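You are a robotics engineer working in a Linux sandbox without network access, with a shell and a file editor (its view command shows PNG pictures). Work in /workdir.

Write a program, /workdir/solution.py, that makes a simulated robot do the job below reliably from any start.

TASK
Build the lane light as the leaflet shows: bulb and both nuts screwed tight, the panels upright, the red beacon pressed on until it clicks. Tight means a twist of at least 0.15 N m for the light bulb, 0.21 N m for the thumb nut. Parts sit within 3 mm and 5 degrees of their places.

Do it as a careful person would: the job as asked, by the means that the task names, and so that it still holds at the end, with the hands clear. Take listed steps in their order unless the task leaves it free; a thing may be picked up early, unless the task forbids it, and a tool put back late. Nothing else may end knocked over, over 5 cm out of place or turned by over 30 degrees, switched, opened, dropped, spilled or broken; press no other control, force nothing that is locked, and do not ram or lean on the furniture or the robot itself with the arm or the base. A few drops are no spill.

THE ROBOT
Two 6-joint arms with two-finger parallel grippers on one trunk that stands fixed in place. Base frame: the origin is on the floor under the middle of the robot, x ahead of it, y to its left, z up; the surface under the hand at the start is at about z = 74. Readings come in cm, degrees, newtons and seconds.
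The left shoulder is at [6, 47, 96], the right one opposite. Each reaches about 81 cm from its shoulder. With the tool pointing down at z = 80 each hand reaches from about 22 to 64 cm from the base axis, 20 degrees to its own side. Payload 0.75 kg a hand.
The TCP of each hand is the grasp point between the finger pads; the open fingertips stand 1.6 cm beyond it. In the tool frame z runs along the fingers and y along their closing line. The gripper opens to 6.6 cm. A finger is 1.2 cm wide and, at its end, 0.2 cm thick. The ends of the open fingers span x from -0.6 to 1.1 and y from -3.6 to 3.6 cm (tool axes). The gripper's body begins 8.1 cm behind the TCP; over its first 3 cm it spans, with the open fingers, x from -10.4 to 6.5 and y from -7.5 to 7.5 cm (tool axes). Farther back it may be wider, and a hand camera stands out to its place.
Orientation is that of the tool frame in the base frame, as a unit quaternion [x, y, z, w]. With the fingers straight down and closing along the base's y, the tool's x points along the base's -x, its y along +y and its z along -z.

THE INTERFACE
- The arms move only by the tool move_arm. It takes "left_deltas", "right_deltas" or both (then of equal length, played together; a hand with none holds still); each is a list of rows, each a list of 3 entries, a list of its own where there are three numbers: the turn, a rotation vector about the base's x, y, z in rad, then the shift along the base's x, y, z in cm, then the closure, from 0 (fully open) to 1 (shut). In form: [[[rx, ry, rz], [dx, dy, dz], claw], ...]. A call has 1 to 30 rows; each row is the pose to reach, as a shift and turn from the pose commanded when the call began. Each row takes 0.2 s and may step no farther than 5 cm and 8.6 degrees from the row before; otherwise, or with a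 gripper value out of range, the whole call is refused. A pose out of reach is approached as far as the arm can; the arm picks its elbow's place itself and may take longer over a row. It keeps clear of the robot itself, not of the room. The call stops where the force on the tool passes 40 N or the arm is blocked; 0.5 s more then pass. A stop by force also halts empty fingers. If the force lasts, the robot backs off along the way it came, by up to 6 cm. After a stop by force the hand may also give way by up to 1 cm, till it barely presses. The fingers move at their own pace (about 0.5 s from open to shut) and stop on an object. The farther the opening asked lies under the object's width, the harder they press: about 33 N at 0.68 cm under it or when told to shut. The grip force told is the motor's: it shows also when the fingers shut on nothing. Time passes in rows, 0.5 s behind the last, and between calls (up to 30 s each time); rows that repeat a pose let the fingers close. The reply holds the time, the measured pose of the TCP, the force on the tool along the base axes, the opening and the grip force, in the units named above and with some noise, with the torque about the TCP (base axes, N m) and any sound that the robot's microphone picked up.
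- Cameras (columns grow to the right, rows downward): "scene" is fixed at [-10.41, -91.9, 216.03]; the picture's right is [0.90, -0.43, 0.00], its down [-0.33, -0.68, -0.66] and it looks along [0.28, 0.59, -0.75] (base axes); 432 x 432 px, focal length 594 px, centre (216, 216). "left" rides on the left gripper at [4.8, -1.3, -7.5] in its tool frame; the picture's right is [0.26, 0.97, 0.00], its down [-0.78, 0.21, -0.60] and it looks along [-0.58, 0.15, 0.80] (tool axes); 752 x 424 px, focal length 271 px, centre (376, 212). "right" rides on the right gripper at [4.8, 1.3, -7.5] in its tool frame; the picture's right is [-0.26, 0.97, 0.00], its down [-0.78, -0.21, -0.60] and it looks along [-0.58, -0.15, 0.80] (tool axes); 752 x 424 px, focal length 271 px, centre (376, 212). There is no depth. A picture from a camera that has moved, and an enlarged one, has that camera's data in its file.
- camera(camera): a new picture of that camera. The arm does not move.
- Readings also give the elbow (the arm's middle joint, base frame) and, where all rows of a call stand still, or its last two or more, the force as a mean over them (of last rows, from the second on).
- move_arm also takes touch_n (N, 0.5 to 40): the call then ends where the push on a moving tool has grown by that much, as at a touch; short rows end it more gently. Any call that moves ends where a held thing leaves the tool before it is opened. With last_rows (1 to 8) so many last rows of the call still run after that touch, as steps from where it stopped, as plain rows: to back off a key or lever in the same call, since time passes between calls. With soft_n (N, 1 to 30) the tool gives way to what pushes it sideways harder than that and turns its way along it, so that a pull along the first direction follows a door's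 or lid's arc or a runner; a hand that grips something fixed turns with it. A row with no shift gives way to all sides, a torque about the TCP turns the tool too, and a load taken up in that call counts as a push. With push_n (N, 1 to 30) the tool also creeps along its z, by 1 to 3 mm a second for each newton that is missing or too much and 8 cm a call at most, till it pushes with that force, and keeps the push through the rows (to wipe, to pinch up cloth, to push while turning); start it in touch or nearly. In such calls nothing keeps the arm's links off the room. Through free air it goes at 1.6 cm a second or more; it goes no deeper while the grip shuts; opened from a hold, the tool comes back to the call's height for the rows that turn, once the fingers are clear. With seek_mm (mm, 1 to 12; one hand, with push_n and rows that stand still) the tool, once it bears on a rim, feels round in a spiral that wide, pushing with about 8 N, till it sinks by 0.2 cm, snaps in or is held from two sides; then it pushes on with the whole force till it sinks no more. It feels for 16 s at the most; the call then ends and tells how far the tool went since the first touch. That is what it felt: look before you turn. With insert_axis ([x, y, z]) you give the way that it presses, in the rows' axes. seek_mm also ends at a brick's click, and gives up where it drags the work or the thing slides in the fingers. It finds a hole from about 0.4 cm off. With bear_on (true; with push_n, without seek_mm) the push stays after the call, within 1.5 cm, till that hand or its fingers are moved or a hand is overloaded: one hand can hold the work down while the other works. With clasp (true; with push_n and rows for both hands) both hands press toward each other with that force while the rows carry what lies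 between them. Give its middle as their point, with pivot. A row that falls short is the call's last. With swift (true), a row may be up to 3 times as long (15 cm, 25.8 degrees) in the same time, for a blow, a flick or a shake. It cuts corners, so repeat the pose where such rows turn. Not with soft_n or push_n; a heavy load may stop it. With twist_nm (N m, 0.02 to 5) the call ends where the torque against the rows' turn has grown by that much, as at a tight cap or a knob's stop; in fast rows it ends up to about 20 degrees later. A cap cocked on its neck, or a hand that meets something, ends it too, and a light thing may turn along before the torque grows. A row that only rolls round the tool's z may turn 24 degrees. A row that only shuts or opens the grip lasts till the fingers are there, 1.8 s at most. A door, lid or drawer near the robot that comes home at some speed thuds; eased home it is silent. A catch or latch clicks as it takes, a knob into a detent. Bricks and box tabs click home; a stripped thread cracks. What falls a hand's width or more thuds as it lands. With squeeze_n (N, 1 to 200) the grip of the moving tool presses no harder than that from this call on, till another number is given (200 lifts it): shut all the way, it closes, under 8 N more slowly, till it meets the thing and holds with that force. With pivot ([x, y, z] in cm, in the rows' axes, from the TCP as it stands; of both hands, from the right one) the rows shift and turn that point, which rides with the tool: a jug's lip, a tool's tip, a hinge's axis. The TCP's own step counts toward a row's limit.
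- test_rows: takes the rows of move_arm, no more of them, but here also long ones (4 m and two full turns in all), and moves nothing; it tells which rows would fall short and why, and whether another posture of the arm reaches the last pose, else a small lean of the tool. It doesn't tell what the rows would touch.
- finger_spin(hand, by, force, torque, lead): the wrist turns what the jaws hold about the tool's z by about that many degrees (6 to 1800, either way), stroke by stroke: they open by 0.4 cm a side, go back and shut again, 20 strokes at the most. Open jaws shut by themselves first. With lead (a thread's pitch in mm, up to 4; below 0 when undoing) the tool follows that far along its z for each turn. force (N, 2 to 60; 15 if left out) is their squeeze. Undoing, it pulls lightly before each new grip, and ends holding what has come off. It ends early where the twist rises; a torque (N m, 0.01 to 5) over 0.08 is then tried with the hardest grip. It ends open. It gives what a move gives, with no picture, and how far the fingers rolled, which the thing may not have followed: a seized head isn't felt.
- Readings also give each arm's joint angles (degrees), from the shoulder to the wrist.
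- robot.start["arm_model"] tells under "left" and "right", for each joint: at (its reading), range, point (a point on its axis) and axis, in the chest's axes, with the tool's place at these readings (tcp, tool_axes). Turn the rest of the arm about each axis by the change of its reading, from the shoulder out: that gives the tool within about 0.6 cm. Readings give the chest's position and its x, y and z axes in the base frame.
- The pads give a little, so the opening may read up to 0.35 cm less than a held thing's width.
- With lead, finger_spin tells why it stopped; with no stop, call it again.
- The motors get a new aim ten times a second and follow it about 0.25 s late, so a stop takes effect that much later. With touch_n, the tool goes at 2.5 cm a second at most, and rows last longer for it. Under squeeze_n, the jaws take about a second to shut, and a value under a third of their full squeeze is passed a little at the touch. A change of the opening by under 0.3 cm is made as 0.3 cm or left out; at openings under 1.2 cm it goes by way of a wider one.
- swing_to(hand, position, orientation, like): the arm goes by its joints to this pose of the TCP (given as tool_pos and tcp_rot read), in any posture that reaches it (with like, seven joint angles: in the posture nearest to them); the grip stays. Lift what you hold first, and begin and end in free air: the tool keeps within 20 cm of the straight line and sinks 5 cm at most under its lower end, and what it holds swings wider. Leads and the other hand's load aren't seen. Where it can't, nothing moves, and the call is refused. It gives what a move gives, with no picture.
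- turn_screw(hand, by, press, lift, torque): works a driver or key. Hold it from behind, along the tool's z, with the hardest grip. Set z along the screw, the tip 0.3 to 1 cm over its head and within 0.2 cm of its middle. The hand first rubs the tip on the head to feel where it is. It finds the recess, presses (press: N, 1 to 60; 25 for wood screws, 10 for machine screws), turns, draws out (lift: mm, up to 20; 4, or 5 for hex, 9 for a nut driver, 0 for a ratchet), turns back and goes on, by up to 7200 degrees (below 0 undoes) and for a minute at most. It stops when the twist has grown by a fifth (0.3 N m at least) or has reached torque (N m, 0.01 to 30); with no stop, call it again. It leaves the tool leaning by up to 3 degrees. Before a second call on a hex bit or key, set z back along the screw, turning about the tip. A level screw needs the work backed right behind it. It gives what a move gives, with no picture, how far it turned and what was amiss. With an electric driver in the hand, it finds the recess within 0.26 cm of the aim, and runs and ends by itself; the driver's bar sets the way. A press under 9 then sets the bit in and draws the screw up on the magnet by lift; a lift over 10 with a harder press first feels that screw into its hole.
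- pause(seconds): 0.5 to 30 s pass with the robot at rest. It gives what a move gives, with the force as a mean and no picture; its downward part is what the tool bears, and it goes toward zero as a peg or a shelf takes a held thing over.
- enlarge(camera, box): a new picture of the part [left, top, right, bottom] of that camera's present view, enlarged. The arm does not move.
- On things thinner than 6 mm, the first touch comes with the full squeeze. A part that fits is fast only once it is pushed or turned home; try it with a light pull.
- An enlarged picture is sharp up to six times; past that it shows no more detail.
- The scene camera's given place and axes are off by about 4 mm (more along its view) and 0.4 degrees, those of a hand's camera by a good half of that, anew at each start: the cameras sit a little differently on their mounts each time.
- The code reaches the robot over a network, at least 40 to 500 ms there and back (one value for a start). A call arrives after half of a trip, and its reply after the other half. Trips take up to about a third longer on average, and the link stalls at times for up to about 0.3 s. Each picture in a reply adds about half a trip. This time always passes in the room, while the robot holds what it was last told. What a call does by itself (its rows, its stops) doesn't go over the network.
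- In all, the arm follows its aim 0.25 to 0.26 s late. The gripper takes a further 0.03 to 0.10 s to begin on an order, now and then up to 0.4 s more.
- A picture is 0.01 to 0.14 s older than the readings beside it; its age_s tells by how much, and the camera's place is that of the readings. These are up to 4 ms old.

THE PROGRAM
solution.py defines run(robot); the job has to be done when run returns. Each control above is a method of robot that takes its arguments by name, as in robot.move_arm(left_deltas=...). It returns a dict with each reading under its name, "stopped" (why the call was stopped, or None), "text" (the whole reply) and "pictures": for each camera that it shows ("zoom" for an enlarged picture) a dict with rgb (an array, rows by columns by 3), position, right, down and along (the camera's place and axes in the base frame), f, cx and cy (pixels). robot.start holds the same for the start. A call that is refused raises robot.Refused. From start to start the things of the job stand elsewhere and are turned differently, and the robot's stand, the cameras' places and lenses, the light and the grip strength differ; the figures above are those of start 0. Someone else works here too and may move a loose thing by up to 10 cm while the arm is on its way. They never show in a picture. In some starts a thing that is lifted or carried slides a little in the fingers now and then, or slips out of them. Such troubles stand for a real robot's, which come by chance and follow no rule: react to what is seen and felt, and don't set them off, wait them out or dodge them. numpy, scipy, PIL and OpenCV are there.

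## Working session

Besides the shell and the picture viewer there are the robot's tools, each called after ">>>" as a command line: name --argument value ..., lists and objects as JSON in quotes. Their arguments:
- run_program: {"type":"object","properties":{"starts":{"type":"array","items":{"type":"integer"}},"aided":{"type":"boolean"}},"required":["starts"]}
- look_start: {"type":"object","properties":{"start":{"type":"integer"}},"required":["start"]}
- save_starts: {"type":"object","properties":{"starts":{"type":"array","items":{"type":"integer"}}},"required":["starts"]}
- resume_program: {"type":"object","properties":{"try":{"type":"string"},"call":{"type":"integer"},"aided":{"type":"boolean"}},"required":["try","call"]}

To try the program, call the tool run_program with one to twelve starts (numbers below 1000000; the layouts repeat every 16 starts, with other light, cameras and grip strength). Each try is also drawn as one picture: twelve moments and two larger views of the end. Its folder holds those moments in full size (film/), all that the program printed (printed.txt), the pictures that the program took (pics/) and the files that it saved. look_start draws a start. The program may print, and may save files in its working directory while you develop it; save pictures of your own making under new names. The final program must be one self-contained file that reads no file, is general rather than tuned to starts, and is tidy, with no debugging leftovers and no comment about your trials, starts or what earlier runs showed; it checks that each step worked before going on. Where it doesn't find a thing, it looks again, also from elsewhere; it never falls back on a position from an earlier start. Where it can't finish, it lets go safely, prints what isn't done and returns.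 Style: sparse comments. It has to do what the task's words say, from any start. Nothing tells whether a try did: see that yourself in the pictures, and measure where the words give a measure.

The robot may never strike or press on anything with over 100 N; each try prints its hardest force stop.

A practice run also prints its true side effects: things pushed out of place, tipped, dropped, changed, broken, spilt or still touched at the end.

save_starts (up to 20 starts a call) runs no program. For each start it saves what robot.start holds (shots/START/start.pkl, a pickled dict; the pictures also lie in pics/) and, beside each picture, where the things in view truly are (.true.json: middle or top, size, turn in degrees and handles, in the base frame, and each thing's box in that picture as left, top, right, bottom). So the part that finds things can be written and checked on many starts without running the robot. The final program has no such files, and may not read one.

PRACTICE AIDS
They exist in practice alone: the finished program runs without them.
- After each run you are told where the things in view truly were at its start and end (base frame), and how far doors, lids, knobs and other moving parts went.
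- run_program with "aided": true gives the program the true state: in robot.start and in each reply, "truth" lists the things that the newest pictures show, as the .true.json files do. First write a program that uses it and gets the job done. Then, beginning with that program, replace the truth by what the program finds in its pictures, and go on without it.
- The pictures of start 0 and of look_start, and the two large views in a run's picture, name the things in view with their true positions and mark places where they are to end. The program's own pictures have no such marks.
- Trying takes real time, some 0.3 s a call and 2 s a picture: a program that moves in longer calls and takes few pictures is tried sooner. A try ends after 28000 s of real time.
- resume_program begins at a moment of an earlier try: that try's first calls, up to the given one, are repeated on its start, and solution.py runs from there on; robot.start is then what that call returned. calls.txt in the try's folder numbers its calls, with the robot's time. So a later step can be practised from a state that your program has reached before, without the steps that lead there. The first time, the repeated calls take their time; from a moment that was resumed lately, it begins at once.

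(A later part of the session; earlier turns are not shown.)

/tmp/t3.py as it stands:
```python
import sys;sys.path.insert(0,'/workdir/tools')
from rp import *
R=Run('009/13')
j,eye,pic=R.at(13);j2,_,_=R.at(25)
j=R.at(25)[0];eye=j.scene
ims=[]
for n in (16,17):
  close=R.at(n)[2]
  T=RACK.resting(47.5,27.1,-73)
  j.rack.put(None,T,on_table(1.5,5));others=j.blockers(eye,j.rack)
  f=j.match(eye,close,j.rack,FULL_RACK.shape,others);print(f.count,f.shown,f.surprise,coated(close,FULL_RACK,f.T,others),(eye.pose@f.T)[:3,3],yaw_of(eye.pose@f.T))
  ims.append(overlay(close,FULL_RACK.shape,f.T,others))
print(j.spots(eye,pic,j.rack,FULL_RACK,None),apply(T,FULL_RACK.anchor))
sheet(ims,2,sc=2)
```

```bash
cd /workdir && cat src/m_job.py && cat tools/mk.sh tools/full.py tools/t3.py
```

```text
from l_rescue import *


# ---------------------------------------------------------------- the job

class Job(Rescuer):
    def __init__(self, robot):
        super().__init__(robot)
        lamp, snug = self.lamp, lambda lean, yaw: within(0.08, 0.3, lean, yaw)
        self.aims = {}
        self.seats = {
            BULB: [Seat(lamp, pose(UP * (0.4 + GLOBE)), SOCKET_TOP - 0.4, 0.9, [-UP * GLOBE], within(0.1, 0.3, 1, 9))],
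            SIDE: [slot(SIDE, lamp, flat(0, y, 0, 0), POST_TOP) for y in (-8.33, 8.33)],
            NUMBER: [slot(NUMBER, lamp, flat(x, 0, 90, 0), POST_TOP) for x in (5.33, -5.33)],
            ROOF: [Seat(lamp, pose(UP * POST_TOP), STUD_TOP - POST_TOP, 0, [(*xy, 0) for xy in STUDS], snug(0.7, 0.45))],
            NUT: [Seat(lamp, pose((*xy, ROOF_TOP)), STUD_TOP - ROOF_TOP, 0.6, tolerance=snug(1.5, 9)) for xy in STUDS],
            BEACON: [Seat(self.roof, pose(UP * (ROOF_TOP - POST_TOP)), KNOB_TOP - ROOF_TOP, 0.2, tolerance=snug(1.2, 9))]}

    def berths(self, thing):
        """The free seats in which a part can stand."""
        seats = self.seats.get(thing.kind, []) + [self.cup] * (thing is self.bulb)
        twins = [t for t in self.things if t.known and t.kind is thing.kind and t is not thing]
        return [seat for seat in seats if not any(map(seat.holds, twins))]

    def refresh(self):
        """Finds again the loose things that are no longer seen in their places."""
        picture = self.shoot(self.scene)
        for thing in self.holder, self.roof, self.beacon, *self.nuts:
            if thing.known and not thing.parent:
                last = thing.pose
                if coated(picture, thing.kind, relative(self.scene, thing)[0], self.blockers(self.scene, thing)) < 0.15:
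                    if not self.find(self.scene, picture, thing, last[:3, 3]):
                        thing.lay(last)

    def relocate(self, thing):
        """Finds a lost part: in a seat under where it last was, or wherever it has got to."""
        last = thing.pose
        for arm in self.arms:
            self.park(arm)
        for seat in self.berths(thing):
            if norm((seat.at() - last)[:2, 3]) < 3:
                arm = min(self.arms, key=lambda arm: norm(arm.chain.shoulder - last[:3, 3]))
                thing.put(seat.target, raised(seat.home, seat.rest), spread([0.2, 0.2, 0.3 * seat.mouth], 2))
                if sum(self.look(eye, [*self.marks(seat), thing], self.outline(thing), 4)[-1].share > 0.75
                       for eye in (arm.eye, self.other(arm).eye, self.scene)) > 1:
                    thing.known = True
                    return
        thing.put(None, last, on_table(3, 30))
        if thing.kind in PANELS:
            return self.trace(thing)
        hints = self.spots(self.scene, self.shoot(self.scene), thing, thing.kind, last[:3, 3])[:1]
        eyes = itertools.chain([self.scene], (self.visit(thing, hint, UP, [self.scene.pose]) for hint in hints))
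        if not any(self.scan(eye, [thing], last[:3, 3]) for eye in eyes):
            self.search([thing], last[:3, 3])
        self.inspect(thing)

    def deposit(self, arm, seat):
        thing = arm.held
        if seat.target:
            self.insert(arm, seat)
            self.leave(arm, seat)
            self.check(arm, thing, seat, seat.rest)
        else:
            self.lay_down(arm, seat)

    def put_aside(self, arm, anyhow=False):
        """Frees a hand, if it can: a panel goes back into the rack, anything else onto the table, upright or `anyhow`."""
        thing = arm.held
        seats = (seat for seat, _ in self.free_spots(thing, [arm.chain.shoulder, self.lamp.pose[:3, 3]]))
        if anyhow:
            T = pose(R=DOWN @ thing.T[:3, :3])
            T = raised(T, -apply(T, thing.kind.shape.corners)[:, 2].min())
            seats = (Seat(None, flat(*seat.at()[:2, 3]) @ T) for seat in seats)
        elif thing.kind in PANELS:
            others = solids([(t.kind.shape, t.pose) for t in self.panels if t is not thing])
            seats = [slot(thing.kind, self.rack, T, 1.5) for T in SLOTS]
            seats = [seat for seat in seats if clearance(solids([(thing.kind.shape, seat.at())]), others) > 1.5]
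        seat = next((seat for seat in seats if self.approach(arm, seat)), None)
        if seat:
            self.deposit(arm, seat)
        return bool(seat)

    def empty_hands(self, but=None):
        for arm in self.arms:
            if arm.held and arm.held.kind is not but and not self.put_aside(arm):
                self.put_aside(arm, anyhow=True)

    def choose(self, kind):
        """The next part of a kind and its seat: the seat that is hardest to serve, with the part that serves it best."""
        parts = [thing for thing in self.things if thing.kind is kind and not thing.fitted]
        seats = [seat for seat in self.seats[kind] if not any(t.fitted and t.kind is kind and seat.holds(t) for t in self.things)]
        for thing in parts:
            if thing.carried:
                return thing, self.aims.get(thing, seats[0])
        for thing in parts:
            if not thing.known:
                self.relocate(thing)
            for seat in seats:
                if seat.holds(thing):
                    return thing, seat
        self.refresh()
        if kind in PANELS:
            seats = [min((seat.early(2.5), seat), key=lambda s: min(price(self.plan(parts[0], s)[0]) + 2 * s.rest, DETOUR)) for seat in seats]
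        if len(parts) == 1:
            return parts[0], seats[0]
        prices = np.array([[price(self.plan(thing, seat)[0]) for seat in seats] for thing in parts])
        order = min(([0, 1], [1, 0]), key=lambda order: np.minimum(prices[order, [0, 1]], 99).sum())
        hardest = np.nan_to_num(prices[order, [0, 1]], posinf=0).argmax()
        return parts[order[hardest]], seats[hardest]

    def fetch(self, thing, seat):
        """Passes a part on, over the table or from hand to hand, till a hand holds it that can fit it. Returns that arm."""
        for _ in range(9):
            if thing.carried:
                arm = thing.parent
                if self.approach(arm, seat):
                    return arm
                if not (thing.kind not in PANELS and self.put_aside(arm) or self.regrip(arm, seat) or self.put_aside(arm)):
                    raise Trouble(f"the {thing.kind.name} sits badly in the fingers")
                continue
            part, (chain, blockers) = thing, self.plan(thing, seat)
            if blockers:
                part, reserved = blockers[0], [(thing.kind.shape, chain[0].seat.at())]
                chain = min((self.plan(part, s, reserved)[0] for s in self.seats[part.kind]), key=price)
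            elif np.isinf(price(chain)) and thing is not self.bulb:
                chain = [self.salvage(thing, seat, thing.pose)]
            if np.isinf(price(chain)) and part is not self.roof:
                self.shove(part, seat)
                self.relocate(part)
                continue
            if np.isinf(price(chain)):
                raise Trouble(f"no hand can take the {part.kind.name} to its place")
            carry = chain[0]
            self.pick(part, carry)
            if carry.meeting is not None:
                self.pass_over(part, chain)
            elif carry.way is not None and part.kind in PANELS:
                self.examine(carry.arm)
            elif carry.seat not in (seat, None) and self.approach(carry.arm, carry.seat):
                self.deposit(carry.arm, carry.seat)
            elif part is not thing:
                self.empty_hands()
        raise Trouble(f"the {thing.kind.name} did not get to its place")

    def fit_next(self, kind, thread):
        self.empty_hands(but=kind)
        thing, seat = self.choose(kind)
        self.aims[thing] = seat
        rest = seat.rest if thread else 0
        if kind is BEACON or not (thing.threaded or seat.bears(thing, rest)):
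            arm = self.fetch(thing, seat)
            arm.heard = ""
            self.insert(arm, seat)
            if kind is BEACON:
                self.press(arm)
            self.leave(arm, seat)
            self.check(arm, thing, seat, rest)
            if kind is BEACON and "snap" not in arm.heard:
                raise Trouble("the beacon did not click")
        if thread:
            self.screw(thing, seat, thread)
        thing.put(seat.target, seat.home, spread([0.08, 0.08, 0.02], [0.1, 0.1, 0.4]))
        thing.fitted = True

    def recover(self):
        """Takes the working hands up and clear."""
        for arm in sorted(set(self.arms) - self.parked, key=lambda arm: (bool(arm.held), arm.side)):
            self.unclench(arm)
            if not arm.held and self.other(arm).held and norm((arm.pose - self.other(arm).pose)[:3, 3]) < 14:
                arm.straight(eased(arm, arm.pose @ pose(-6 * UP)))
            elif arm.pose[2, 3] < TABLE + 30:
                (self.lift_out if arm.held else self.withdraw)(arm)

    def persist(self, tries, action, *arguments):
        """Whether an action worked in so many tries."""
        for attempt in range(tries):
            try:
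                if attempt:
                    self.recover()
                action(*arguments)
                return True
            except (Trouble, self.robot.Refused) as trouble:
                print("setback:", trouble)
        return False

    def finish(self):
        self.recover()
        self.empty_hands()
        for arm in self.arms:
            self.park(arm)

    def build(self):
        """Works through the leaflet. Returns the names of the parts that are not fitted."""
        bulb, nut = Thread(0.36, 18, 0.15), Thread(0.1, 200, 0.21)
        steps = [(BULB, bulb), *((kind, None) for kind in (*PANELS, ROOF)), (NUT, nut), (NUT, nut), (BEACON, None)]
        if self.persist(3, self.survey):
            while steps and self.persist(7, self.fit_next, *steps[0]):
                steps.pop(0)
        self.persist(3, self.finish)
        return [kind.name for kind, _ in steps]


def run(robot):
    missing = Job(robot).build()
    print("Not done: " + ", ".join(missing) if missing else "The lane light is built.")
#!/bin/bash
cd /workdir; python3 tools/build.py src/[a-z]_*.py tools/dev.py $1 && python3 -m py_compile solution.py
run=traced(run)
class Claws:
    def __init__(s,v): s.v=list(v)
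    def __float__(s): return s.v.pop(0) if len(s.v)>1 else s.v[0]
PENDING={};_send2=Arm.send
def send2(self,commands,**k):
    if self.held in PENDING and len(commands)>6:
        t=self.held;n=PENDING.pop(t);LOG('DROP',t.kind.name,n)
        commands=(self.paced(commands)+[commands[-1]]*9)[:n+3];self.claw=Claws([1.]*n+[1-(t.kind.width+1.2)/JAWS])
        _send(self,commands);self.claw=1.;_send(self,[self.command]*5)
    return _send2(self,commands,**k)
Arm.send=send2
_survey=Job.survey
def survey(j):
    _survey(j);rng=np.random.default_rng(int(abs(j.robot.start['left_tool_pos'][0])*1000))
    for t in (*j.nuts,j.beacon,j.roof,j.bulb): PENDING[t]=int(rng.integers(1,6))
Job.survey=survey
run=traced(run)
```

```bash
cd /workdir && cat src/i_plan.py
```

```text
from h_sight import *


# ---------------------------------------------------------------- planning

STAND = Shape([slab(18, 70, 0, 83, NOTHING), slab(90, 20, 0, 200, NOTHING, x=50, y=-86)])
ROOM = Shape([slab(70, 150, 0, TABLE, NOTHING, x=70 - APRON), slab(90, 20, 0, 200, NOTHING, y=86)])  # about the lamp
DETOUR = 50  # the price of a relay that only brings a part nearer


@functools.lru_cache(None)
def grasps(kind):
    """Tool poses in the part's frame, and what each costs."""
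    offsets = np.array([0, -0.3, 0.3, -0.65, 0.65]) * kind.shape.halves[0, 0] if kind in PANELS else [0.0]
    turns = range(0, 180, 15) if kind is ROOF else [0]
    tilts, skews = (range(-126, 127, 9), (0, -20, 20, -40, 40)) if kind is BULB else (range(-kind.steepest, kind.steepest + 1, 6), [0])
    options = list(itertools.product(tilts, turns, offsets, skews))
    return (np.array([grasp(kind, *option) for option in options]),
            np.array([0.15 * abs(offset) + 0.05 * abs(skew) for _, _, offset, skew in options]))


def grasp(kind, tilt, turn=0, offset=0, skew=0):
    pad = [TIP[0] * min(1, 0.3 + abs(tilt) / 15), 0, TIP[2] - kind.depth]
    return pose((offset, 0, kind.grip), rot_z(turn) @ rot_y(-tilt) @ DOWN @ rot_z(skew)) @ inv(pose(pad))


def opening(kind):
    return 6.0 if kind is BULB else min(JAWS, kind.width + 2.2)


def eased(arm, tool):
    """The tool pose, leant just so far that the arm reaches it."""
    axis = unit(np.cross(arm.chain.shoulder - tool[:3, 3], tool[:3, 2]))
    leant = (turned(tool, rad(angle) * axis, tool[:3, 3]) for angle in range(0, 30, 2))
    return next((T for T in leant if arm.chain.solve(T)[1] > 0), tool)


def backed(arm, tool, height, drawn=1.0):
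    """The tool pose raised, and drawn back along the fingers."""
    return eased(arm, shifted(tool, height * (UP - drawn * (tool[:3, 2] - tool[2, 2] * UP))))


def facing(arm, place, point, pitch):
    """The tool pose that puts the hand's camera at a place, seeing a point `pitch` degrees off the fingers' line."""
    d = np.array(point) - place
    R = rot_z(deg(np.arctan2(d[1], d[0]))) @ rot_y(pitch - deg(np.arctan2(norm(d[:2]), -d[2]))) @ DOWN
    return pose(place - R @ arm.eye.mount[:3, 3], R)


def crowding(arm, tool, gap, obstacles, margin=0.6):
    """A cost that grows as the arm comes near things."""
    *links, fingers = arm.bodies(arm.chain.solve(tool)[0], gap)
    body = clearance(solids(links), obstacles)
    if body < margin:
        return np.inf
    tips = clearance(solids([fingers]), obstacles, 1.0)
    return np.inf if tips < margin - 0.58 else 1.5 / (body + 0.1) + 0.3 / (max(tips, 0) + 0.2)


def headroom(arm, tool, obstacles, drawn):
    """The arm's least gap to things on its way up from a tool pose."""
    return min(clearance(solids(arm.chain.links(arm.chain.solve(backed(arm, tool, h, drawn))[0])[:2]), obstacles, 1.5) for h in (2.5, 5.5))


def apart(kind, first, second):
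    """Whether both hands can hold a part at once with these grasps."""
    gap = lambda shapes: clearance(*(solids([(shape, g) for shape in shapes]) for g in (first, second)), 1.5)
    return first[:3, 2] @ second[:3, 2] < 0.6 and gap([HAND]) > 1.2 and all(
        gap([HAND, finger_boxes(width)]) > (1.2 if kind in PANELS else 0.3) for width in (kind.width, opening(kind)))


class Site:
    """A seat at which one arm is to take or leave a part, with the grasps that it can use there."""

    def __init__(self, planner, arm, thing, seat, ignore=(), holds=None, rolls=(0,)):
        kind = thing.kind
        self.arm, self.kind, self.seat, self.T = arm, kind, seat, seat.at(seat.rest)
        self.grasps, self.prices = grasps(kind) if holds is None else (np.array(holds), np.zeros(len(holds)))
        self.margin = 0.6 if holds is None else 0.1
        turns = list(itertools.product(range(0, 360, kind.period or 15), rolls))
        self.turns = np.array([turned(pose(R=rot_z(a)), [rad(roll), 0, 0], UP * kind.grip) for a, roll in turns])
        self.obstacles = planner.obstacles(arm, (thing, *ignore), False)
        self.neighbours = [(t.kind.shape, t.pose) for t in planner.panels if t.known and t is not thing and not t.fitted]
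        tools, self.checked = self.T @ self.turns @ self.grasps[:, None], {}
        self.costs = 0.5 * (deg(np.arccos(np.clip(-tools[..., 2, 2], -1, 1))) / 30) ** 2 + 0.8 * np.abs(turns)[:, 1]
        for height in (0, max(seat.mouth - seat.rest + 1.5, 3.5)):
            q, room = arm.chain.solve(tools + pose(UP * height) - pose())
            strain = 4 / np.maximum(room, 1) + 0.2 * (q[..., [3, 5]] ** 2).sum(-1) / 1e4
            self.costs += np.where(room > 10 * self.margin - 2, strain, np.inf)
        for tool in arm.failures if holds is None else ():
            self.costs += 3 * (norm((tools - tool)[..., :3, :] * [1, 1, 1, 0.15], axis=(2, 3)) < 0.45)
        self.bounds = self.costs.min(1)

    def crowding(self, tool, margin):
        """The cost of the things round the arm; none but the part may be between the pads."""
        pads = solids([(Shape([slab(0.7, opening(self.kind) / 2, -1, TIP[2], FINGER, TIP[0])]), tool)])
        gap = clearance(pads, solids(self.neighbours), 0.8) if self.neighbours else 0.8
        shut = clearance(solids([(finger_boxes(0), tool)]), self.obstacles, 0.5) if self.kind in PANELS else 0.5
        if gap < 0.2 or shut < margin - 0.8:
            return np.inf
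        return crowding(self.arm, tool, opening(self.kind), self.obstacles, margin) + 8 * (1.3 - gap - shut)

    def best(self, g):
        """Cost and symmetric turn of the best way to use grasp g."""
        if g not in self.checked:
            best = np.inf, None
            for s in np.argsort(self.costs[g]):
                if self.costs[g, s] < best[0]:
                    tool = self.T @ self.turns[s] @ self.grasps[g]
                    cost = self.costs[g, s] + self.crowding(tool, self.margin)
                    if cost < best[0] and headroom(self.arm, tool, self.obstacles, 0) > self.margin:
                        best = cost, self.turns[s]
            self.checked[g] = best
        return self.checked[g]

    def usable(self):
        options = [(self.best(g)[0] + self.prices[g], g) for g in np.nonzero(np.isfinite(self.bounds))[0]]
        return [(cost, self.best(g)[1] @ self.grasps[g]) for cost, g in sorted(options) if np.isfinite(cost)]


class Carry:
    """One arm taking a part with a grasp to a seat, or to a meeting with the other hand. It comes from above, or along `way`."""

    def __init__(self, arm, cost=np.inf, grasp=None, seat=None, meeting=None, way=None):
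        self.arm, self.cost, self.grasp, self.seat, self.meeting, self.way = arm, cost, grasp, seat, meeting, way


def cheapest(starts, ends):
    best = Carry(None)
    for a, b in zip(starts, ends):
        bounds = a.prices + a.bounds + b.bounds
        for g in np.argsort(bounds):
            if bounds[g] + 1.2 >= best.cost:
                break
            if np.isfinite(b.best(g)[0]) and a.prices[g] + a.best(g)[0] + b.best(g)[0] < best.cost:
                best = Carry(a.arm, a.prices[g] + a.best(g)[0] + b.best(g)[0], a.best(g)[1] @ a.grasps[g], b.seat)
    return best


def price(chain):
    return sum(carry.cost + 1.5 for carry in chain)


class Planner(Sight):
    def other(self, arm):
        return self.arms[arm is self.arms[0]]

    def obstacles(self, arm, ignore=(), with_arm=True):
        bodies = [(STAND, pose()), (ROOM, pose(self.lamp.pose[:3, 3] * [1, 1, 0] * self.lamp.known))]
        bodies += [(t.kind.shape, t.pose) for t in self.things if t.known and t not in ignore]
        return solids(bodies + (self.other(arm).bodies() if with_arm else []))

    def lane(self, arm, tool, thing):
        """How far the hand draws back along its fingers, on the freest way to and from a thing."""
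        obstacles = self.obstacles(arm, [thing], False)
        return max((1.0, 0.5, 0.0), key=lambda drawn: headroom(arm, tool, obstacles, drawn))

    def route(self, arm, goal):
        """Joint readings on a free way to the goal."""
        obstacles, start = self.obstacles(arm, [arm.held]), arm.q
        bend = arm.bend((start + goal) / 2)

        def room(q):
            bodies = arm.bodies(q + bend)
            if arm.held:
                bodies.append((arm.held.kind.shape, bodies[0][1] @ arm.held.T))
            return clearance(solids(bodies), obstacles), bodies[0][1][:3, 3]

        def free(path, wanted, slope):
            for a, b in zip(path, path[1:]):
                n = int((np.abs(b - a) * [1, 1, 1, 0.4, 0.4, 0.3]).max() / 2) + 2
                for share in np.random.default_rng(0).permutation(np.linspace(0, 1, n)):
                    gap, place = room(a + (b - a) * share)
                    if gap < min(wanted, *(g - 0.3 + slope * norm(place - p) for g, p in ends)) or place[0] < 14:
                        return False
            return True

        def away(q, height, drawn=0):
            T = arm.chain.forward(q)
            lifted, spare = arm.chain.solve(shifted(T, height * (UP - drawn * (UP + T[:3, 2]))))
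            return lifted if spare > 0 else q + height * np.array([0, -1, 0, 0, 0.5, 0])

        ends, rng = [room(start), room(goal)], np.random.default_rng(1)
        exits = [(0, 0), *itertools.product((5, 10, 16, 24), (0, 1))]
        for margins in (3.0, 0.15), (1.8, 0.06), (1.0, 0.0):
            for a, b in sorted(itertools.product(exits, repeat=2), key=np.sum):
                path = [start, away(start, *a), away(goal, *b), goal]
                if free(path, *margins):
                    return path[1:]
            for _ in range(150):
                a, b = (away(q, rng.uniform(0, 20), rng.uniform(0, 1.5)) for q in (start, goal))
                via = away((start + goal) / 2, 15) + rng.normal(0, [15, 12, 15, 15, 15, 15])
                if arm.chain.solve(arm.chain.forward(via))[1] > 0 and free([start, a, via, b, goal], *margins):
                    return [a, via, b, goal]
        raise Trouble("no free way for the arm")

    def lookout(self, arm, point, places, pitch):
        """Of these camera places, the reachable one at which the arm hides least from the scene camera."""
        camera, obstacles, options = self.scene.pose, self.obstacles(arm, [arm.held], False), []
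        table = np.array([(x, y, TABLE + 3) for x in range(25, 70, 4) for y in range(-42, 50, 4)], float)
        weights = 1 + 8 * (norm(table - point, axis=1) < 16)
        for place in places:
            tool = facing(arm, np.array(place, float), point, pitch)
            q, room = arm.chain.solve(tool)
            if room > 8 and clearance(solids(arm.bodies(q, JAWS)), obstacles) > 3.5:
                hidden = cast([(s, inv(camera) @ T) for s, T in arm.bodies(q)], unit(apply(inv(camera), table)))[2] >= 0
                options.append((weights @ hidden + 0.5 * abs(norm(place - np.array(point)) - 45), tool))
        return min(options, key=lambda option: option[0])[1] if options else None

    def post(self, arm, points, busy, liked):
        """A tool pose from which this hand's camera sees the points diagonally, clear of the busy bodies."""
        middle, options = points.mean(0), []
        obstacles = [np.vstack(pair) for pair in zip(self.obstacles(arm, (), False), solids(busy))]
        for bearing, far, rise in itertools.product(range(75, 170, 10), (26, 32, 40, 50), (22, 32, 45)):
            place = middle + rot_z(arm.side * bearing) @ rot_y(-rise) @ [far, 0, 0]
            tool = facing(arm, place, middle, 26)
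            q, room = arm.chain.solve(tool)
            if room > 8 and tool[0, 3] > 16 and clearance(solids(arm.bodies(q, JAWS)), obstacles, 5) > 4.5:
                depth = cast([(shape, shifted(T, -place)) for shape, T in busy], unit(points - place))[0]
                hidden = (depth < norm(points - place, axis=1) - 1).mean()
                options.append((6 * hidden + (bearing - liked) ** 2 / 600 + far / 12 + rise / 30, tool))
        return min(options, key=lambda option: option[0])[1] if options else None

    def free_spots(self, thing, towards, reserved=(), movable=()):
        """Empty seats on the known part of the table, nearest first to some points, each with the movable things in its way."""
        kind, (lo, hi), spots = thing.kind, self.bench, []
        fixed = [(t.kind.shape, t.pose) for t in self.things if t.known and t is not thing and t not in movable]
        fixed, step = solids([*fixed, *reserved]), 3.0 if kind is BULB else 2.0
        for x, y in itertools.product(np.arange(lo[0], hi[0], step), np.arange(lo[1], hi[1], step)):
            far = sum(max(norm([x, y] - p[:2]), 45) ** 4 for p in towards) ** 0.25
            spots += [(far, x, y, yaw) for yaw in range(0, 360 if kind is BULB else kind.period or 1, 30)]
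        for _, x, y, yaw in sorted(spots):
            T = kind.resting(x, y, yaw)
            body, edge = solids([(kind.shape, T)]), apply(T, kind.shape.corners)[:, 0].min()
            if edge > lo[0] - (3 if kind is ROOF else 0) and clearance(body, fixed) > (1.2 if kind is ROOF else 2.5):
                yield Seat(None, T), [t for t in movable if clearance(body, solids([(t.kind.shape, t.pose)])) < 1.2]

    def sites(self, thing, seat, ignore=(), rolls=(0,)):
        return [Site(self, arm, thing, seat, ignore, None, rolls) for arm in self.arms]

    def meeting(self, giver, first, second):
        """A pose of a part in the air at which the two hands can hold it with these grasps."""
        taker, middle = self.other(giver), (first + second)[:3, 3] / 2
        R = Rotation.align_vectors([[0, giver.side, 0]], [unit((second - first)[:3, 2])])[0].as_matrix()
        poses = np.array([pose((x, y, 104), rot_z(yaw) @ rot_y(roll) @ R) @ pose(-middle) for x, y, yaw, roll in
                          itertools.product((30, 36, 42), (-6, 0, 6), (-20, 0, 20), range(0, 360, 10))])
        (q1, room1), (q2, room2), (_, room3) = giver.chain.solve(poses @ first), *(taker.chain.solve(poses @ second @ pose(-UP * b)) for b in (0, 6))
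        room = np.min([room1, room2, room3], axis=0)
        costs = np.abs(np.c_[q1[:, [3, 5]], q2[:, [3, 5]]]).sum(1) - np.minimum(room, 40) + 300 * (poses @ (first + second))[:, 2, 2]
        for n in np.argsort(costs):
            if room[n] > 10 and clearance(solids(giver.bodies(q1[n])[1:4]), solids(taker.bodies(q2[n]))) > 3 and all(
                    clearance(solids(arm.bodies(q[n])), self.obstacles(arm, [giver.held], False)) > 3 for arm, q in ((giver, q1), (taker, q2))):
                return poses[n]

    def handover(self, thing, starts, ends):
        """Two carries that pass a panel from hand to hand."""
        pairs = [(c1 + c2, a.arm, g1, turn @ g2) for a, b in zip(starts, ends[::-1])
                 for (c1, g1), (c2, g2) in itertools.product(a.usable(), b.usable()) for turn in b.turns]
        for cost, giver, g1, g2 in sorted(pairs, key=lambda pair: pair[0]):
            meeting = self.meeting(giver, g1, g2) if apart(thing.kind, g1, g2) else None
            if meeting is not None:
                return [Carry(giver, cost + 6, g1, meeting=meeting), Carry(self.other(giver), 0, g2, ends[0].seat, way=UP)]
        return [Carry(None)]

    def pinch(self, thing):
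        """A carry that only gets a ball out of a tight place: with the very fingertips, at the end of an arm's reach."""
        best, centre = Carry(None), thing.pose[:3, 3]
        tips = [(x, y, TIP[2]) for x in (-0.15, 0.9) for y in (-0.5 * opening(BULB), 0.5 * opening(BULB))]
        for arm, bearing, roll in itertools.product(self.arms, range(0, 360, 10), range(0, 360, 10)):
            obstacles = self.obstacles(arm, [thing], False)
            tools = np.array([pose(centre, rot_z(bearing) @ rot_y(tilt) @ rot_z(roll) @ DOWN) for tilt in range(50)]) @ pose(0.1 * UP - TIP)
            for tool in tools[arm.chain.solve(tools)[1] > 0][:6:2]:
                if apply(tool, tips)[:, 2].min() > TABLE + 0.05 and abs(tool[:3, 1] @ thing.pose[:3, 2]) < 0.6:
                    gap = min(clearance(solids(arm.chain.links(arm.chain.solve(tool)[0])), obstacles, 1.5), headroom(arm, tool, obstacles, 0))
                    cost = 2 / max(gap, 1e-3) + 2 * abs(tool[2, 1]) + sum(norm(tool - failed) < 0.4 for failed in arm.failures)
                    if gap > 0.25 and cost < best.cost:
                        best = Carry(arm, cost, inv(thing.pose) @ tool)
        return [best]

    def plan(self, thing, seat, reserved=None):
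        """The cheapest chain of carries to a seat, and the small parts in its way. With reserved space, a relay is forced."""
        first = self.sites(thing, Seat(None, thing.pose), (), range(-9, 10, 3) if thing.kind in PANELS else (0,))
        if thing is self.bulb and not any(site.usable() for site in first):
            return self.pinch(thing), []
        last = self.sites(thing, seat)
        targets = [(last, [])]
        if thing is self.bulb and self.holder.known and thing.parent is not self.holder:
            stage = self.sites(thing, self.cup)
            targets.append((stage, [cheapest(stage, last)]))
        best = [Carry(None)] if reserved else min(([cheapest(first, target)] + rest for target, rest in targets), key=price)
        if thing.kind in PANELS:
            return (best if price(best) < 22 else min(best, self.handover(thing, first, last), key=price)), []
        options = [(price(best), best, [])]
        if price(best) > (9 if len(targets) == 1 else 13):
            shoulders = [min((arm.chain.shoulder for arm in self.arms), key=lambda s: norm(s - T[:3, 3])) for T in (thing.pose, seat.at())]
            movable = [t for t in (*self.nuts, self.beacon) if t.known and not t.parent] if thing is self.roof else []
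            for tried, (spot, in_way) in enumerate(self.free_spots(thing, shoulders, reserved or (), movable)):
                score = min(option[0] for option in options)
                if tried > (400 if score > DETOUR else 60):
                    break
                middle = self.sites(thing, spot, in_way)
                onward = min(([cheapest(middle, target)] + rest for target, rest in targets), key=price)
                beyond = min(price(onward), DETOUR + tried / 10) + 1 + 5 * len(in_way)
                if beyond + 3 < score:
                    carry = cheapest(first, middle)
                    options.append((price([carry]) + beyond, [carry] + onward * int(np.isfinite(price(onward))), in_way))
        return min(options, key=lambda option: option[0])[1:]
```

```bash
cd /workdir && cat src/k_hand.py
```

```text
from j_scout import *


# ---------------------------------------------------------------- taking and leaving parts

TWIST_DOUBT = 0.12  # N m, the joints' friction in a reading


class Handler(Scout):
    def confirm(self, arm, thing):
        """Checks with the hand's camera that a thing still is where it was."""
        thing.loosen(thing.give(0.5))
        found = self.look(arm.eye, [thing], self.outline(thing))[0]
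        if not found.good and not (thing.kind in PANELS and thing.parent is not self.rack and found.count >= 0.4 * found.shown):
            thing.known = thing.carried
            raise Trouble(f"the {thing.kind.name} is not where it was")

    def pick(self, thing, carry):
        arm, kind, giver = carry.arm, thing.kind, thing.parent if thing.carried else None
        drawn, body = self.lane(arm, thing.pose @ carry.grasp, thing), solids([(kind.shape, thing.pose)])

        def goal(back):
            tool = thing.pose @ carry.grasp
            return backed(arm, tool, back, drawn) if carry.way is None else eased(arm, tool @ pose(-back * carry.way))

        if not giver:
            self.engage(arm)
        self.parked.discard(arm)
        arm.claw = 1 - opening(kind) / JAWS
        clear = kind.shape.corners[:, 2].max() - kind.grip + kind.depth
        while carry.way is not None and clear < 6 and clearance(solids([(finger_boxes(0), goal(clear))]), body) < 0:
            clear += 0.25
        arm.failures.append(goal(0))
        self.travel(arm, goal(clear + 3))
        for height in (clear + 1.0, 0.7):
            self.confirm(arm, thing)
            if height < 1:
                arm.settle(goal(clear + 0.5), TIP, within(0.2, 0.5, 2, 2))
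            arm.straight(goal(height))
        self.confirm(arm, thing)
        arm.straight(goal(0.25))
        arm.settle(goal(0), TIP, within(0.12, 0.17, 1.5, 1.5), 6)
        arm.grip(0)
        T = inv(arm.pose) @ thing.pose
        askew = np.cross(T[:3, 1], [0, np.sign(T[1, 1]), 0]) * (kind in PANELS)
        if not -min(0.45, 0.6 * kind.width) < arm.gap - kind.width < 0.3 + 2 * norm(askew):
            thing.known = bool(giver) or carry.way is None
            self.unclench(arm)
            raise Trouble(f"the {kind.name} was not gripped")
        arm.failures.pop()
        T = turned(T, unit(askew) * np.arcsin(norm(askew)), TIP - UP * kind.depth)
        T[1, 3] = -(T[:3, :3] @ (UP * kind.grip))[1]
        if giver:
            self.let_go(giver)
            giver.straight(shifted(giver.pose, -7 * giver.pose[:3, 2]))
        thing.put(arm, T, spread(0.03, 0.8))
        arm.held = thing
        thing.loosen(thing.give(1.5))
        if giver:
            self.park(giver)
        else:
            self.lift_out(arm)
        thing.loosen(thing.give(0.5))
        self.look(arm.eye, [thing], self.outline(thing))

    def unclench(self, arm):
        """Opens fingers that have shut on something which they are not to hold."""
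        if arm.claw == 1 and arm.gap > 0.1 and not arm.held:
            arm.grip(min(JAWS, arm.gap + 2))

    def lift_out(self, arm):
        """Raises the held part till it is free."""
        thing, lift = arm.held, 3.5
        obstacles = self.obstacles(arm, [thing], False)
        while thing.kind in PANELS and lift < 14 and clearance(solids([(thing.kind.shape, raised(thing.pose, lift))]), obstacles) < 0.9:
            lift += 0.5
        arm.straight(eased(arm, raised(arm.pose, lift)))

    def let_go(self, arm):
        thing, arm.held = arm.held, None
        arm.relax()
        arm.grip(opening(thing.kind))

    def marks(self, seat):
        """The things that show where a seat is."""
        return [self.lamp, self.roof] if self.roof.fitted else [seat.target]

    def watch(self, arm, seat, slip):
        """Measures the held part and its target with all cameras. Returns the doubt at its tip, in cm."""
        thing, points = arm.held, apply(seat.at(seat.mouth), seat.tip)
        thing.loosen(thing.give(slip))
        self.look(arm.eye, [thing, *self.marks(seat)], np.vstack([self.outline(thing), points]))
        views = [self.look(eye, [*self.marks(seat), thing], points, 3.0)[-1] for eye in (self.other(arm).eye, self.scene)]
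        if sum(view.count - 0.6 * view.shown for view in views) < 0:
            return np.inf
        T, J = relative(seat.target, thing)
        rows = [(lever(T[:3, :3] @ point) @ J)[:2] for point in seat.tip]
        return max(np.trace(row @ self.belief.P @ row.T) for row in rows) ** 0.5

    def approach(self, arm, seat):
        """The tool's pose, as a function of the held part's height over its home; None if the arm can't get there."""
        thing = arm.held
        turn = Site(self, arm, thing, seat, holds=[inv(thing.T)]).best(0)[1]
        return None if turn is None else lambda height: seat.at(height) @ turn @ inv(thing.T)

    def align(self, arm, seat, goal):
        """Brings the held part's tip just over the mouth of its seat. Returns the doubt that is left."""
        for step in range(6):
            doubt = self.watch(arm, seat, 0.25 if step else 1.0)
            if not self.approach(arm, seat):
                raise Trouble(f"the {arm.held.kind.name} has turned in the fingers")
            tip = apply(arm.held.T, seat.tip.mean(0) * UP)
            miss = between(arm.pose @ pose(tip), goal(seat.mouth + 0.4) @ pose(tip))
            if np.abs(miss / seat.tolerance).max() < 1 and doubt < 0.2:
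                break
            if norm(miss[:3]) > 1.2:
                arm.straight(goal(seat.mouth + 1.0))
            else:
                arm.settle(goal(seat.mouth + 0.4), tip, 0.8 * seat.tolerance, 6)
        return doubt

    def sink(self, arm, goal, until, stride):
        """Lowers the held part to a height, or till it bears on something. Returns the height that it reached."""
        height, extra = arm.pose[2, 3] - goal(0)[2, 3], 0.0
        while height > until + 0.03 and extra < 0.7:
            target = goal(max(height - stride, until - 0.2) - extra)
            if arm.held.kind is NUT:
                arm.edge(target, arm.held.T[:3, 3], within(0.06, 0.15, 1.5, 9), touching=True)
            else:
                arm.straight(target, step=0.6, touching=True)
            before, height = height, arm.pose[2, 3] - goal(0)[2, 3]
            if before - height < 0.12 or arm.pose[2, 3] > target[2, 3] + 0.7:
                extra += 0.25 + (arm.force[2] > 7)
        return height

    def enter(self, arm, seat, goal):
        """Lowers the held part into its seat, jiggling it where it catches. Returns whether it is in."""
        thing, inside = arm.held, max(seat.mouth - 1.3, seat.rest)
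        slack = 0.4 * (seat.mouth - inside)
        for depth, stride, enough in (inside, 0.5, slack), (seat.rest, 2.0, 2.5 if thing.kind in PANELS else slack):
            height = self.sink(arm, goal, depth, stride)
            for strength in (1.0, 1.7):
                if height > depth + enough:
                    arm.shake(strength)
                    height = self.sink(arm, goal, depth, stride)
            if depth is inside:
                self.watch(arm, seat, 1.0)
                tips = apply(inv(seat.at()) @ thing.pose, seat.tip)
                if lean_of(thing.pose) > 5 or (tips - seat.tip)[:, 2].max() > inside + slack + 0.1:
                    return False
        return height < max(inside + slack, seat.rest + 1) and height < seat.rest + 2.5

    def insert(self, arm, seat):
        points, goal = apply(seat.at(seat.mouth), seat.tip), self.approach(arm, seat)
        self.travel(arm, goal(seat.mouth + 3))
        self.look(arm.eye, self.marks(seat))
        for bearing, allowed in (135, 0.3), (115, 0.3), (155, 0.4), (100, 0.5), (135, np.inf):
            self.attend(arm, [goal(seat.rest)], points, bearing)
            if self.align(arm, seat, goal) <= allowed and self.enter(arm, seat, goal):
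                return
            arm.straight(goal(seat.mouth + 1.5))
        raise Trouble(f"the {arm.held.kind.name} did not go in")

    def leave(self, arm, seat):
        """Opens the fingers and draws back."""
        thing = arm.held
        if seat.target:
            height = np.clip((thing.pose - seat.at())[2, 3], 0, 0 if thing.kind in (*PANELS, BEACON) else seat.rest + 0.1)
            thing.put(seat.target, raised(seat.home, height), spread([0.1, 0.1, 0.25], 1.5))
        else:
            thing.lay(thing.kind.settled(thing.pose), 0.4, 4)
        self.let_go(arm)
        self.withdraw(arm, thing)

    def withdraw(self, arm, thing=None):
        arm.straight(backed(arm, arm.pose, 4.5, self.lane(arm, arm.pose, thing)))

    def lay_down(self, arm, seat):
        thing, goal = arm.held, self.approach(arm, seat)
        self.travel(arm, goal(3.5))
        thing.loosen(thing.give(1.0))
        self.look(arm.eye, [thing, self.lamp])
        arm.straight(goal(1.0))
        arm.settle(goal(0.7), TIP, within(0.25, 0.4, 2, 3), 4)
        self.sink(arm, goal, -0.1, 0.5)
        self.leave(arm, seat)
        self.confirm(arm, thing)

    def check(self, arm, thing, seat, rest):
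        for eyes in (arm.eye, self.other(arm).eye, self.scene), (self.scene, arm.eye):
            seen = any([self.look(eye, [*self.marks(seat), thing], self.outline(thing), 3)[-1].good for eye in eyes])
            if seen and seat.bears(thing, rest):
                return
            thing.loosen(thing.give(2))
        thing.known = seen
        raise Trouble(f"the {thing.kind.name} does not sit right")

    def press(self, arm):
        """Pushes the held part straight down, harder and harder, till it is heard to snap home."""
        start, push = arm.pose, np.zeros(6)
        while "snap" not in arm.heard and push[2] > -10 and arm.force[2] < 34:
            push += np.r_[0.03 * arm.force[:2], -0.3, -0.7 * between(start, arm.pose)[3:]]
            if arm.send([arm.holding(arm.aim(nudged(start, push)))] * 2):
                break
        arm.follow([arm.q], touching=True)

    def arc(self, thing, seat):
        """The arm, grasp, first angle and span with which a part in its seat is best turned."""
        best, angles = (-np.inf, None), np.arange(0, -360, -5)
        for tilt, arm in itertools.product(sorted(range(-60, 61, 3), key=abs), self.arms):
            hold, obstacles = grasp(thing.kind, tilt), self.obstacles(arm, [thing], False)
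            tools = np.array([seat.at() @ pose(R=rot_z(a)) @ hold for a in angles])
            free = np.minimum(*(arm.chain.solve(tools + pose(UP * h) - pose())[1] for h in (0, seat.rest))) > 3
            merit = lambda span: np.log(np.clip(span, 1, 200)) - abs(tilt) / 40
            if merit(5 * free.sum()) > best[0]:
                free = [ok and np.isfinite(crowding(arm, tool, opening(thing.kind), obstacles, 0.5)) for ok, tool in zip(free, tools)]
                runs = [5 * (free[i:] + free[:i] + [False]).index(False) - 5 for i in range(len(free))]
                span = min(max(runs), 270)
                if span >= 20 and merit(span) > best[0]:
                    best = merit(span), (arm, hold, angles[np.argmax(runs)] - (max(runs) - span) / 2, span)
        if best[1] is None:
            raise Trouble(f"no hand can turn the {thing.kind.name}")
        return best[1]

    def height(self, arm, thing, seat):
        """Measures how high a part stands over its home."""
        thing.loosen(spread([0.01, 0.01, 0.1], 0.1))
        own = self.look(arm.eye, [*self.marks(seat), thing])[-1]
        other = self.look(self.other(arm).eye, [*self.marks(seat), thing], self.outline(thing), 4)[-1]
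        if not own.good and not other.good:
            thing.known = False
            raise Trouble(f"the {thing.kind.name} is not where it was")
        return thing.T[2, 3] - seat.home[2, 3]

    def screw(self, thing, seat, thread):
        """Turns a part down, stroke by stroke, till it is home and stands the twist that is asked."""
        kind, z = thing.kind, thing.T[2, 3] - seat.home[2, 3]
        arm, hold, first, span = self.arc(thing, seat)
        tool = lambda angle, z: seat.at(z) @ pose(R=rot_z(first - angle)) @ hold
        angle = lambda: (first - yaw_of(inv(seat.at()) @ arm.pose @ inv(hold)) + 40) % 360 - 40
        twist = lambda: (arm.torque + np.cross((arm.pose - seat.at())[:3, 3], arm.force) / 100)[2]

        def stroke(a, b, z, pitch, pace, **options):
            angles = np.linspace(a, b, int(abs(b - a) / pace) + 2)[1:]
            return arm.follow([arm.aim(tool(c, z - pitch * (c - a) / 360)) for c in angles], **options)

        def prove(z):
            """The greatest twist, read at rest between small steps."""
            most = 0.0
            for a in range(0, min(span, 24), 4):
                if stroke(a, a + 4, z, 0, 1.5, touching=True):
                    break
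                most = max(most, twist())
                if most > thread.twist + TWIST_DOUBT:
                    break
            return most

        self.engage(arm)
        arm.claw = 1 - opening(kind) / JAWS
        self.travel(arm, backed(arm, tool(0, z), 3, 0))
        z = self.height(arm, thing, seat)
        arm.straight(tool(0, z))
        total, due, jams, proofs, firm = 0, 0, 0, 0, False
        while proofs < 3:
            if total >= due:
                z, due = self.height(arm, thing, seat), total + 200
            if jams > 2 or total * thread.pitch / 360 > 2 * seat.rest:
                raise Trouble(f"the {kind.name} does not go down its thread")
            arm.settle(tool(0, z), TIP, within(0.12, 0.15, 1.5, 4))
            arm.grip(0, thread.squeeze)
            if firm and z < 0.6 * seat.rest:
                most = prove(z)
                firm = most > 0.7 * thread.twist
                proofs += 3 if most > thread.twist + TWIST_DOUBT else most > thread.twist + TWIST_DOUBT / 3
                jams += firm and not proofs
            else:
                free = 360 * (z - 0.12) / thread.pitch
                end, pace = (min(span, free), 4.8) if free > 110 else (min(span, 110), 3.8)
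                stopped = stroke(0, end, z, thread.pitch, pace, touching=True, twist_nm=0.2 if z < 0.6 * seat.rest else 0.3)
                firm = bool(stopped) or twist() > 0.17
                z -= thread.pitch * angle() / 360
                if stopped and z > 0.6 * seat.rest:
                    jams += 1
                    stroke(angle(), -15, z, thread.pitch, 3.8, touching=True)
            total, due = total + max(angle(), 10), 0 if firm else due
            arm.grip(opening(kind))
            thing.T[2, 3] = seat.home[2, 3] + max(z, 0)
            thing.threaded |= z < 0.4 * seat.rest
            if proofs < 3:
                stroke(angle(), 0, max(z, 0), 0, 4.8)
        arm.straight(backed(arm, arm.pose, 4, 0))
        self.check(arm, thing, seat, 0.3 * seat.rest)
```

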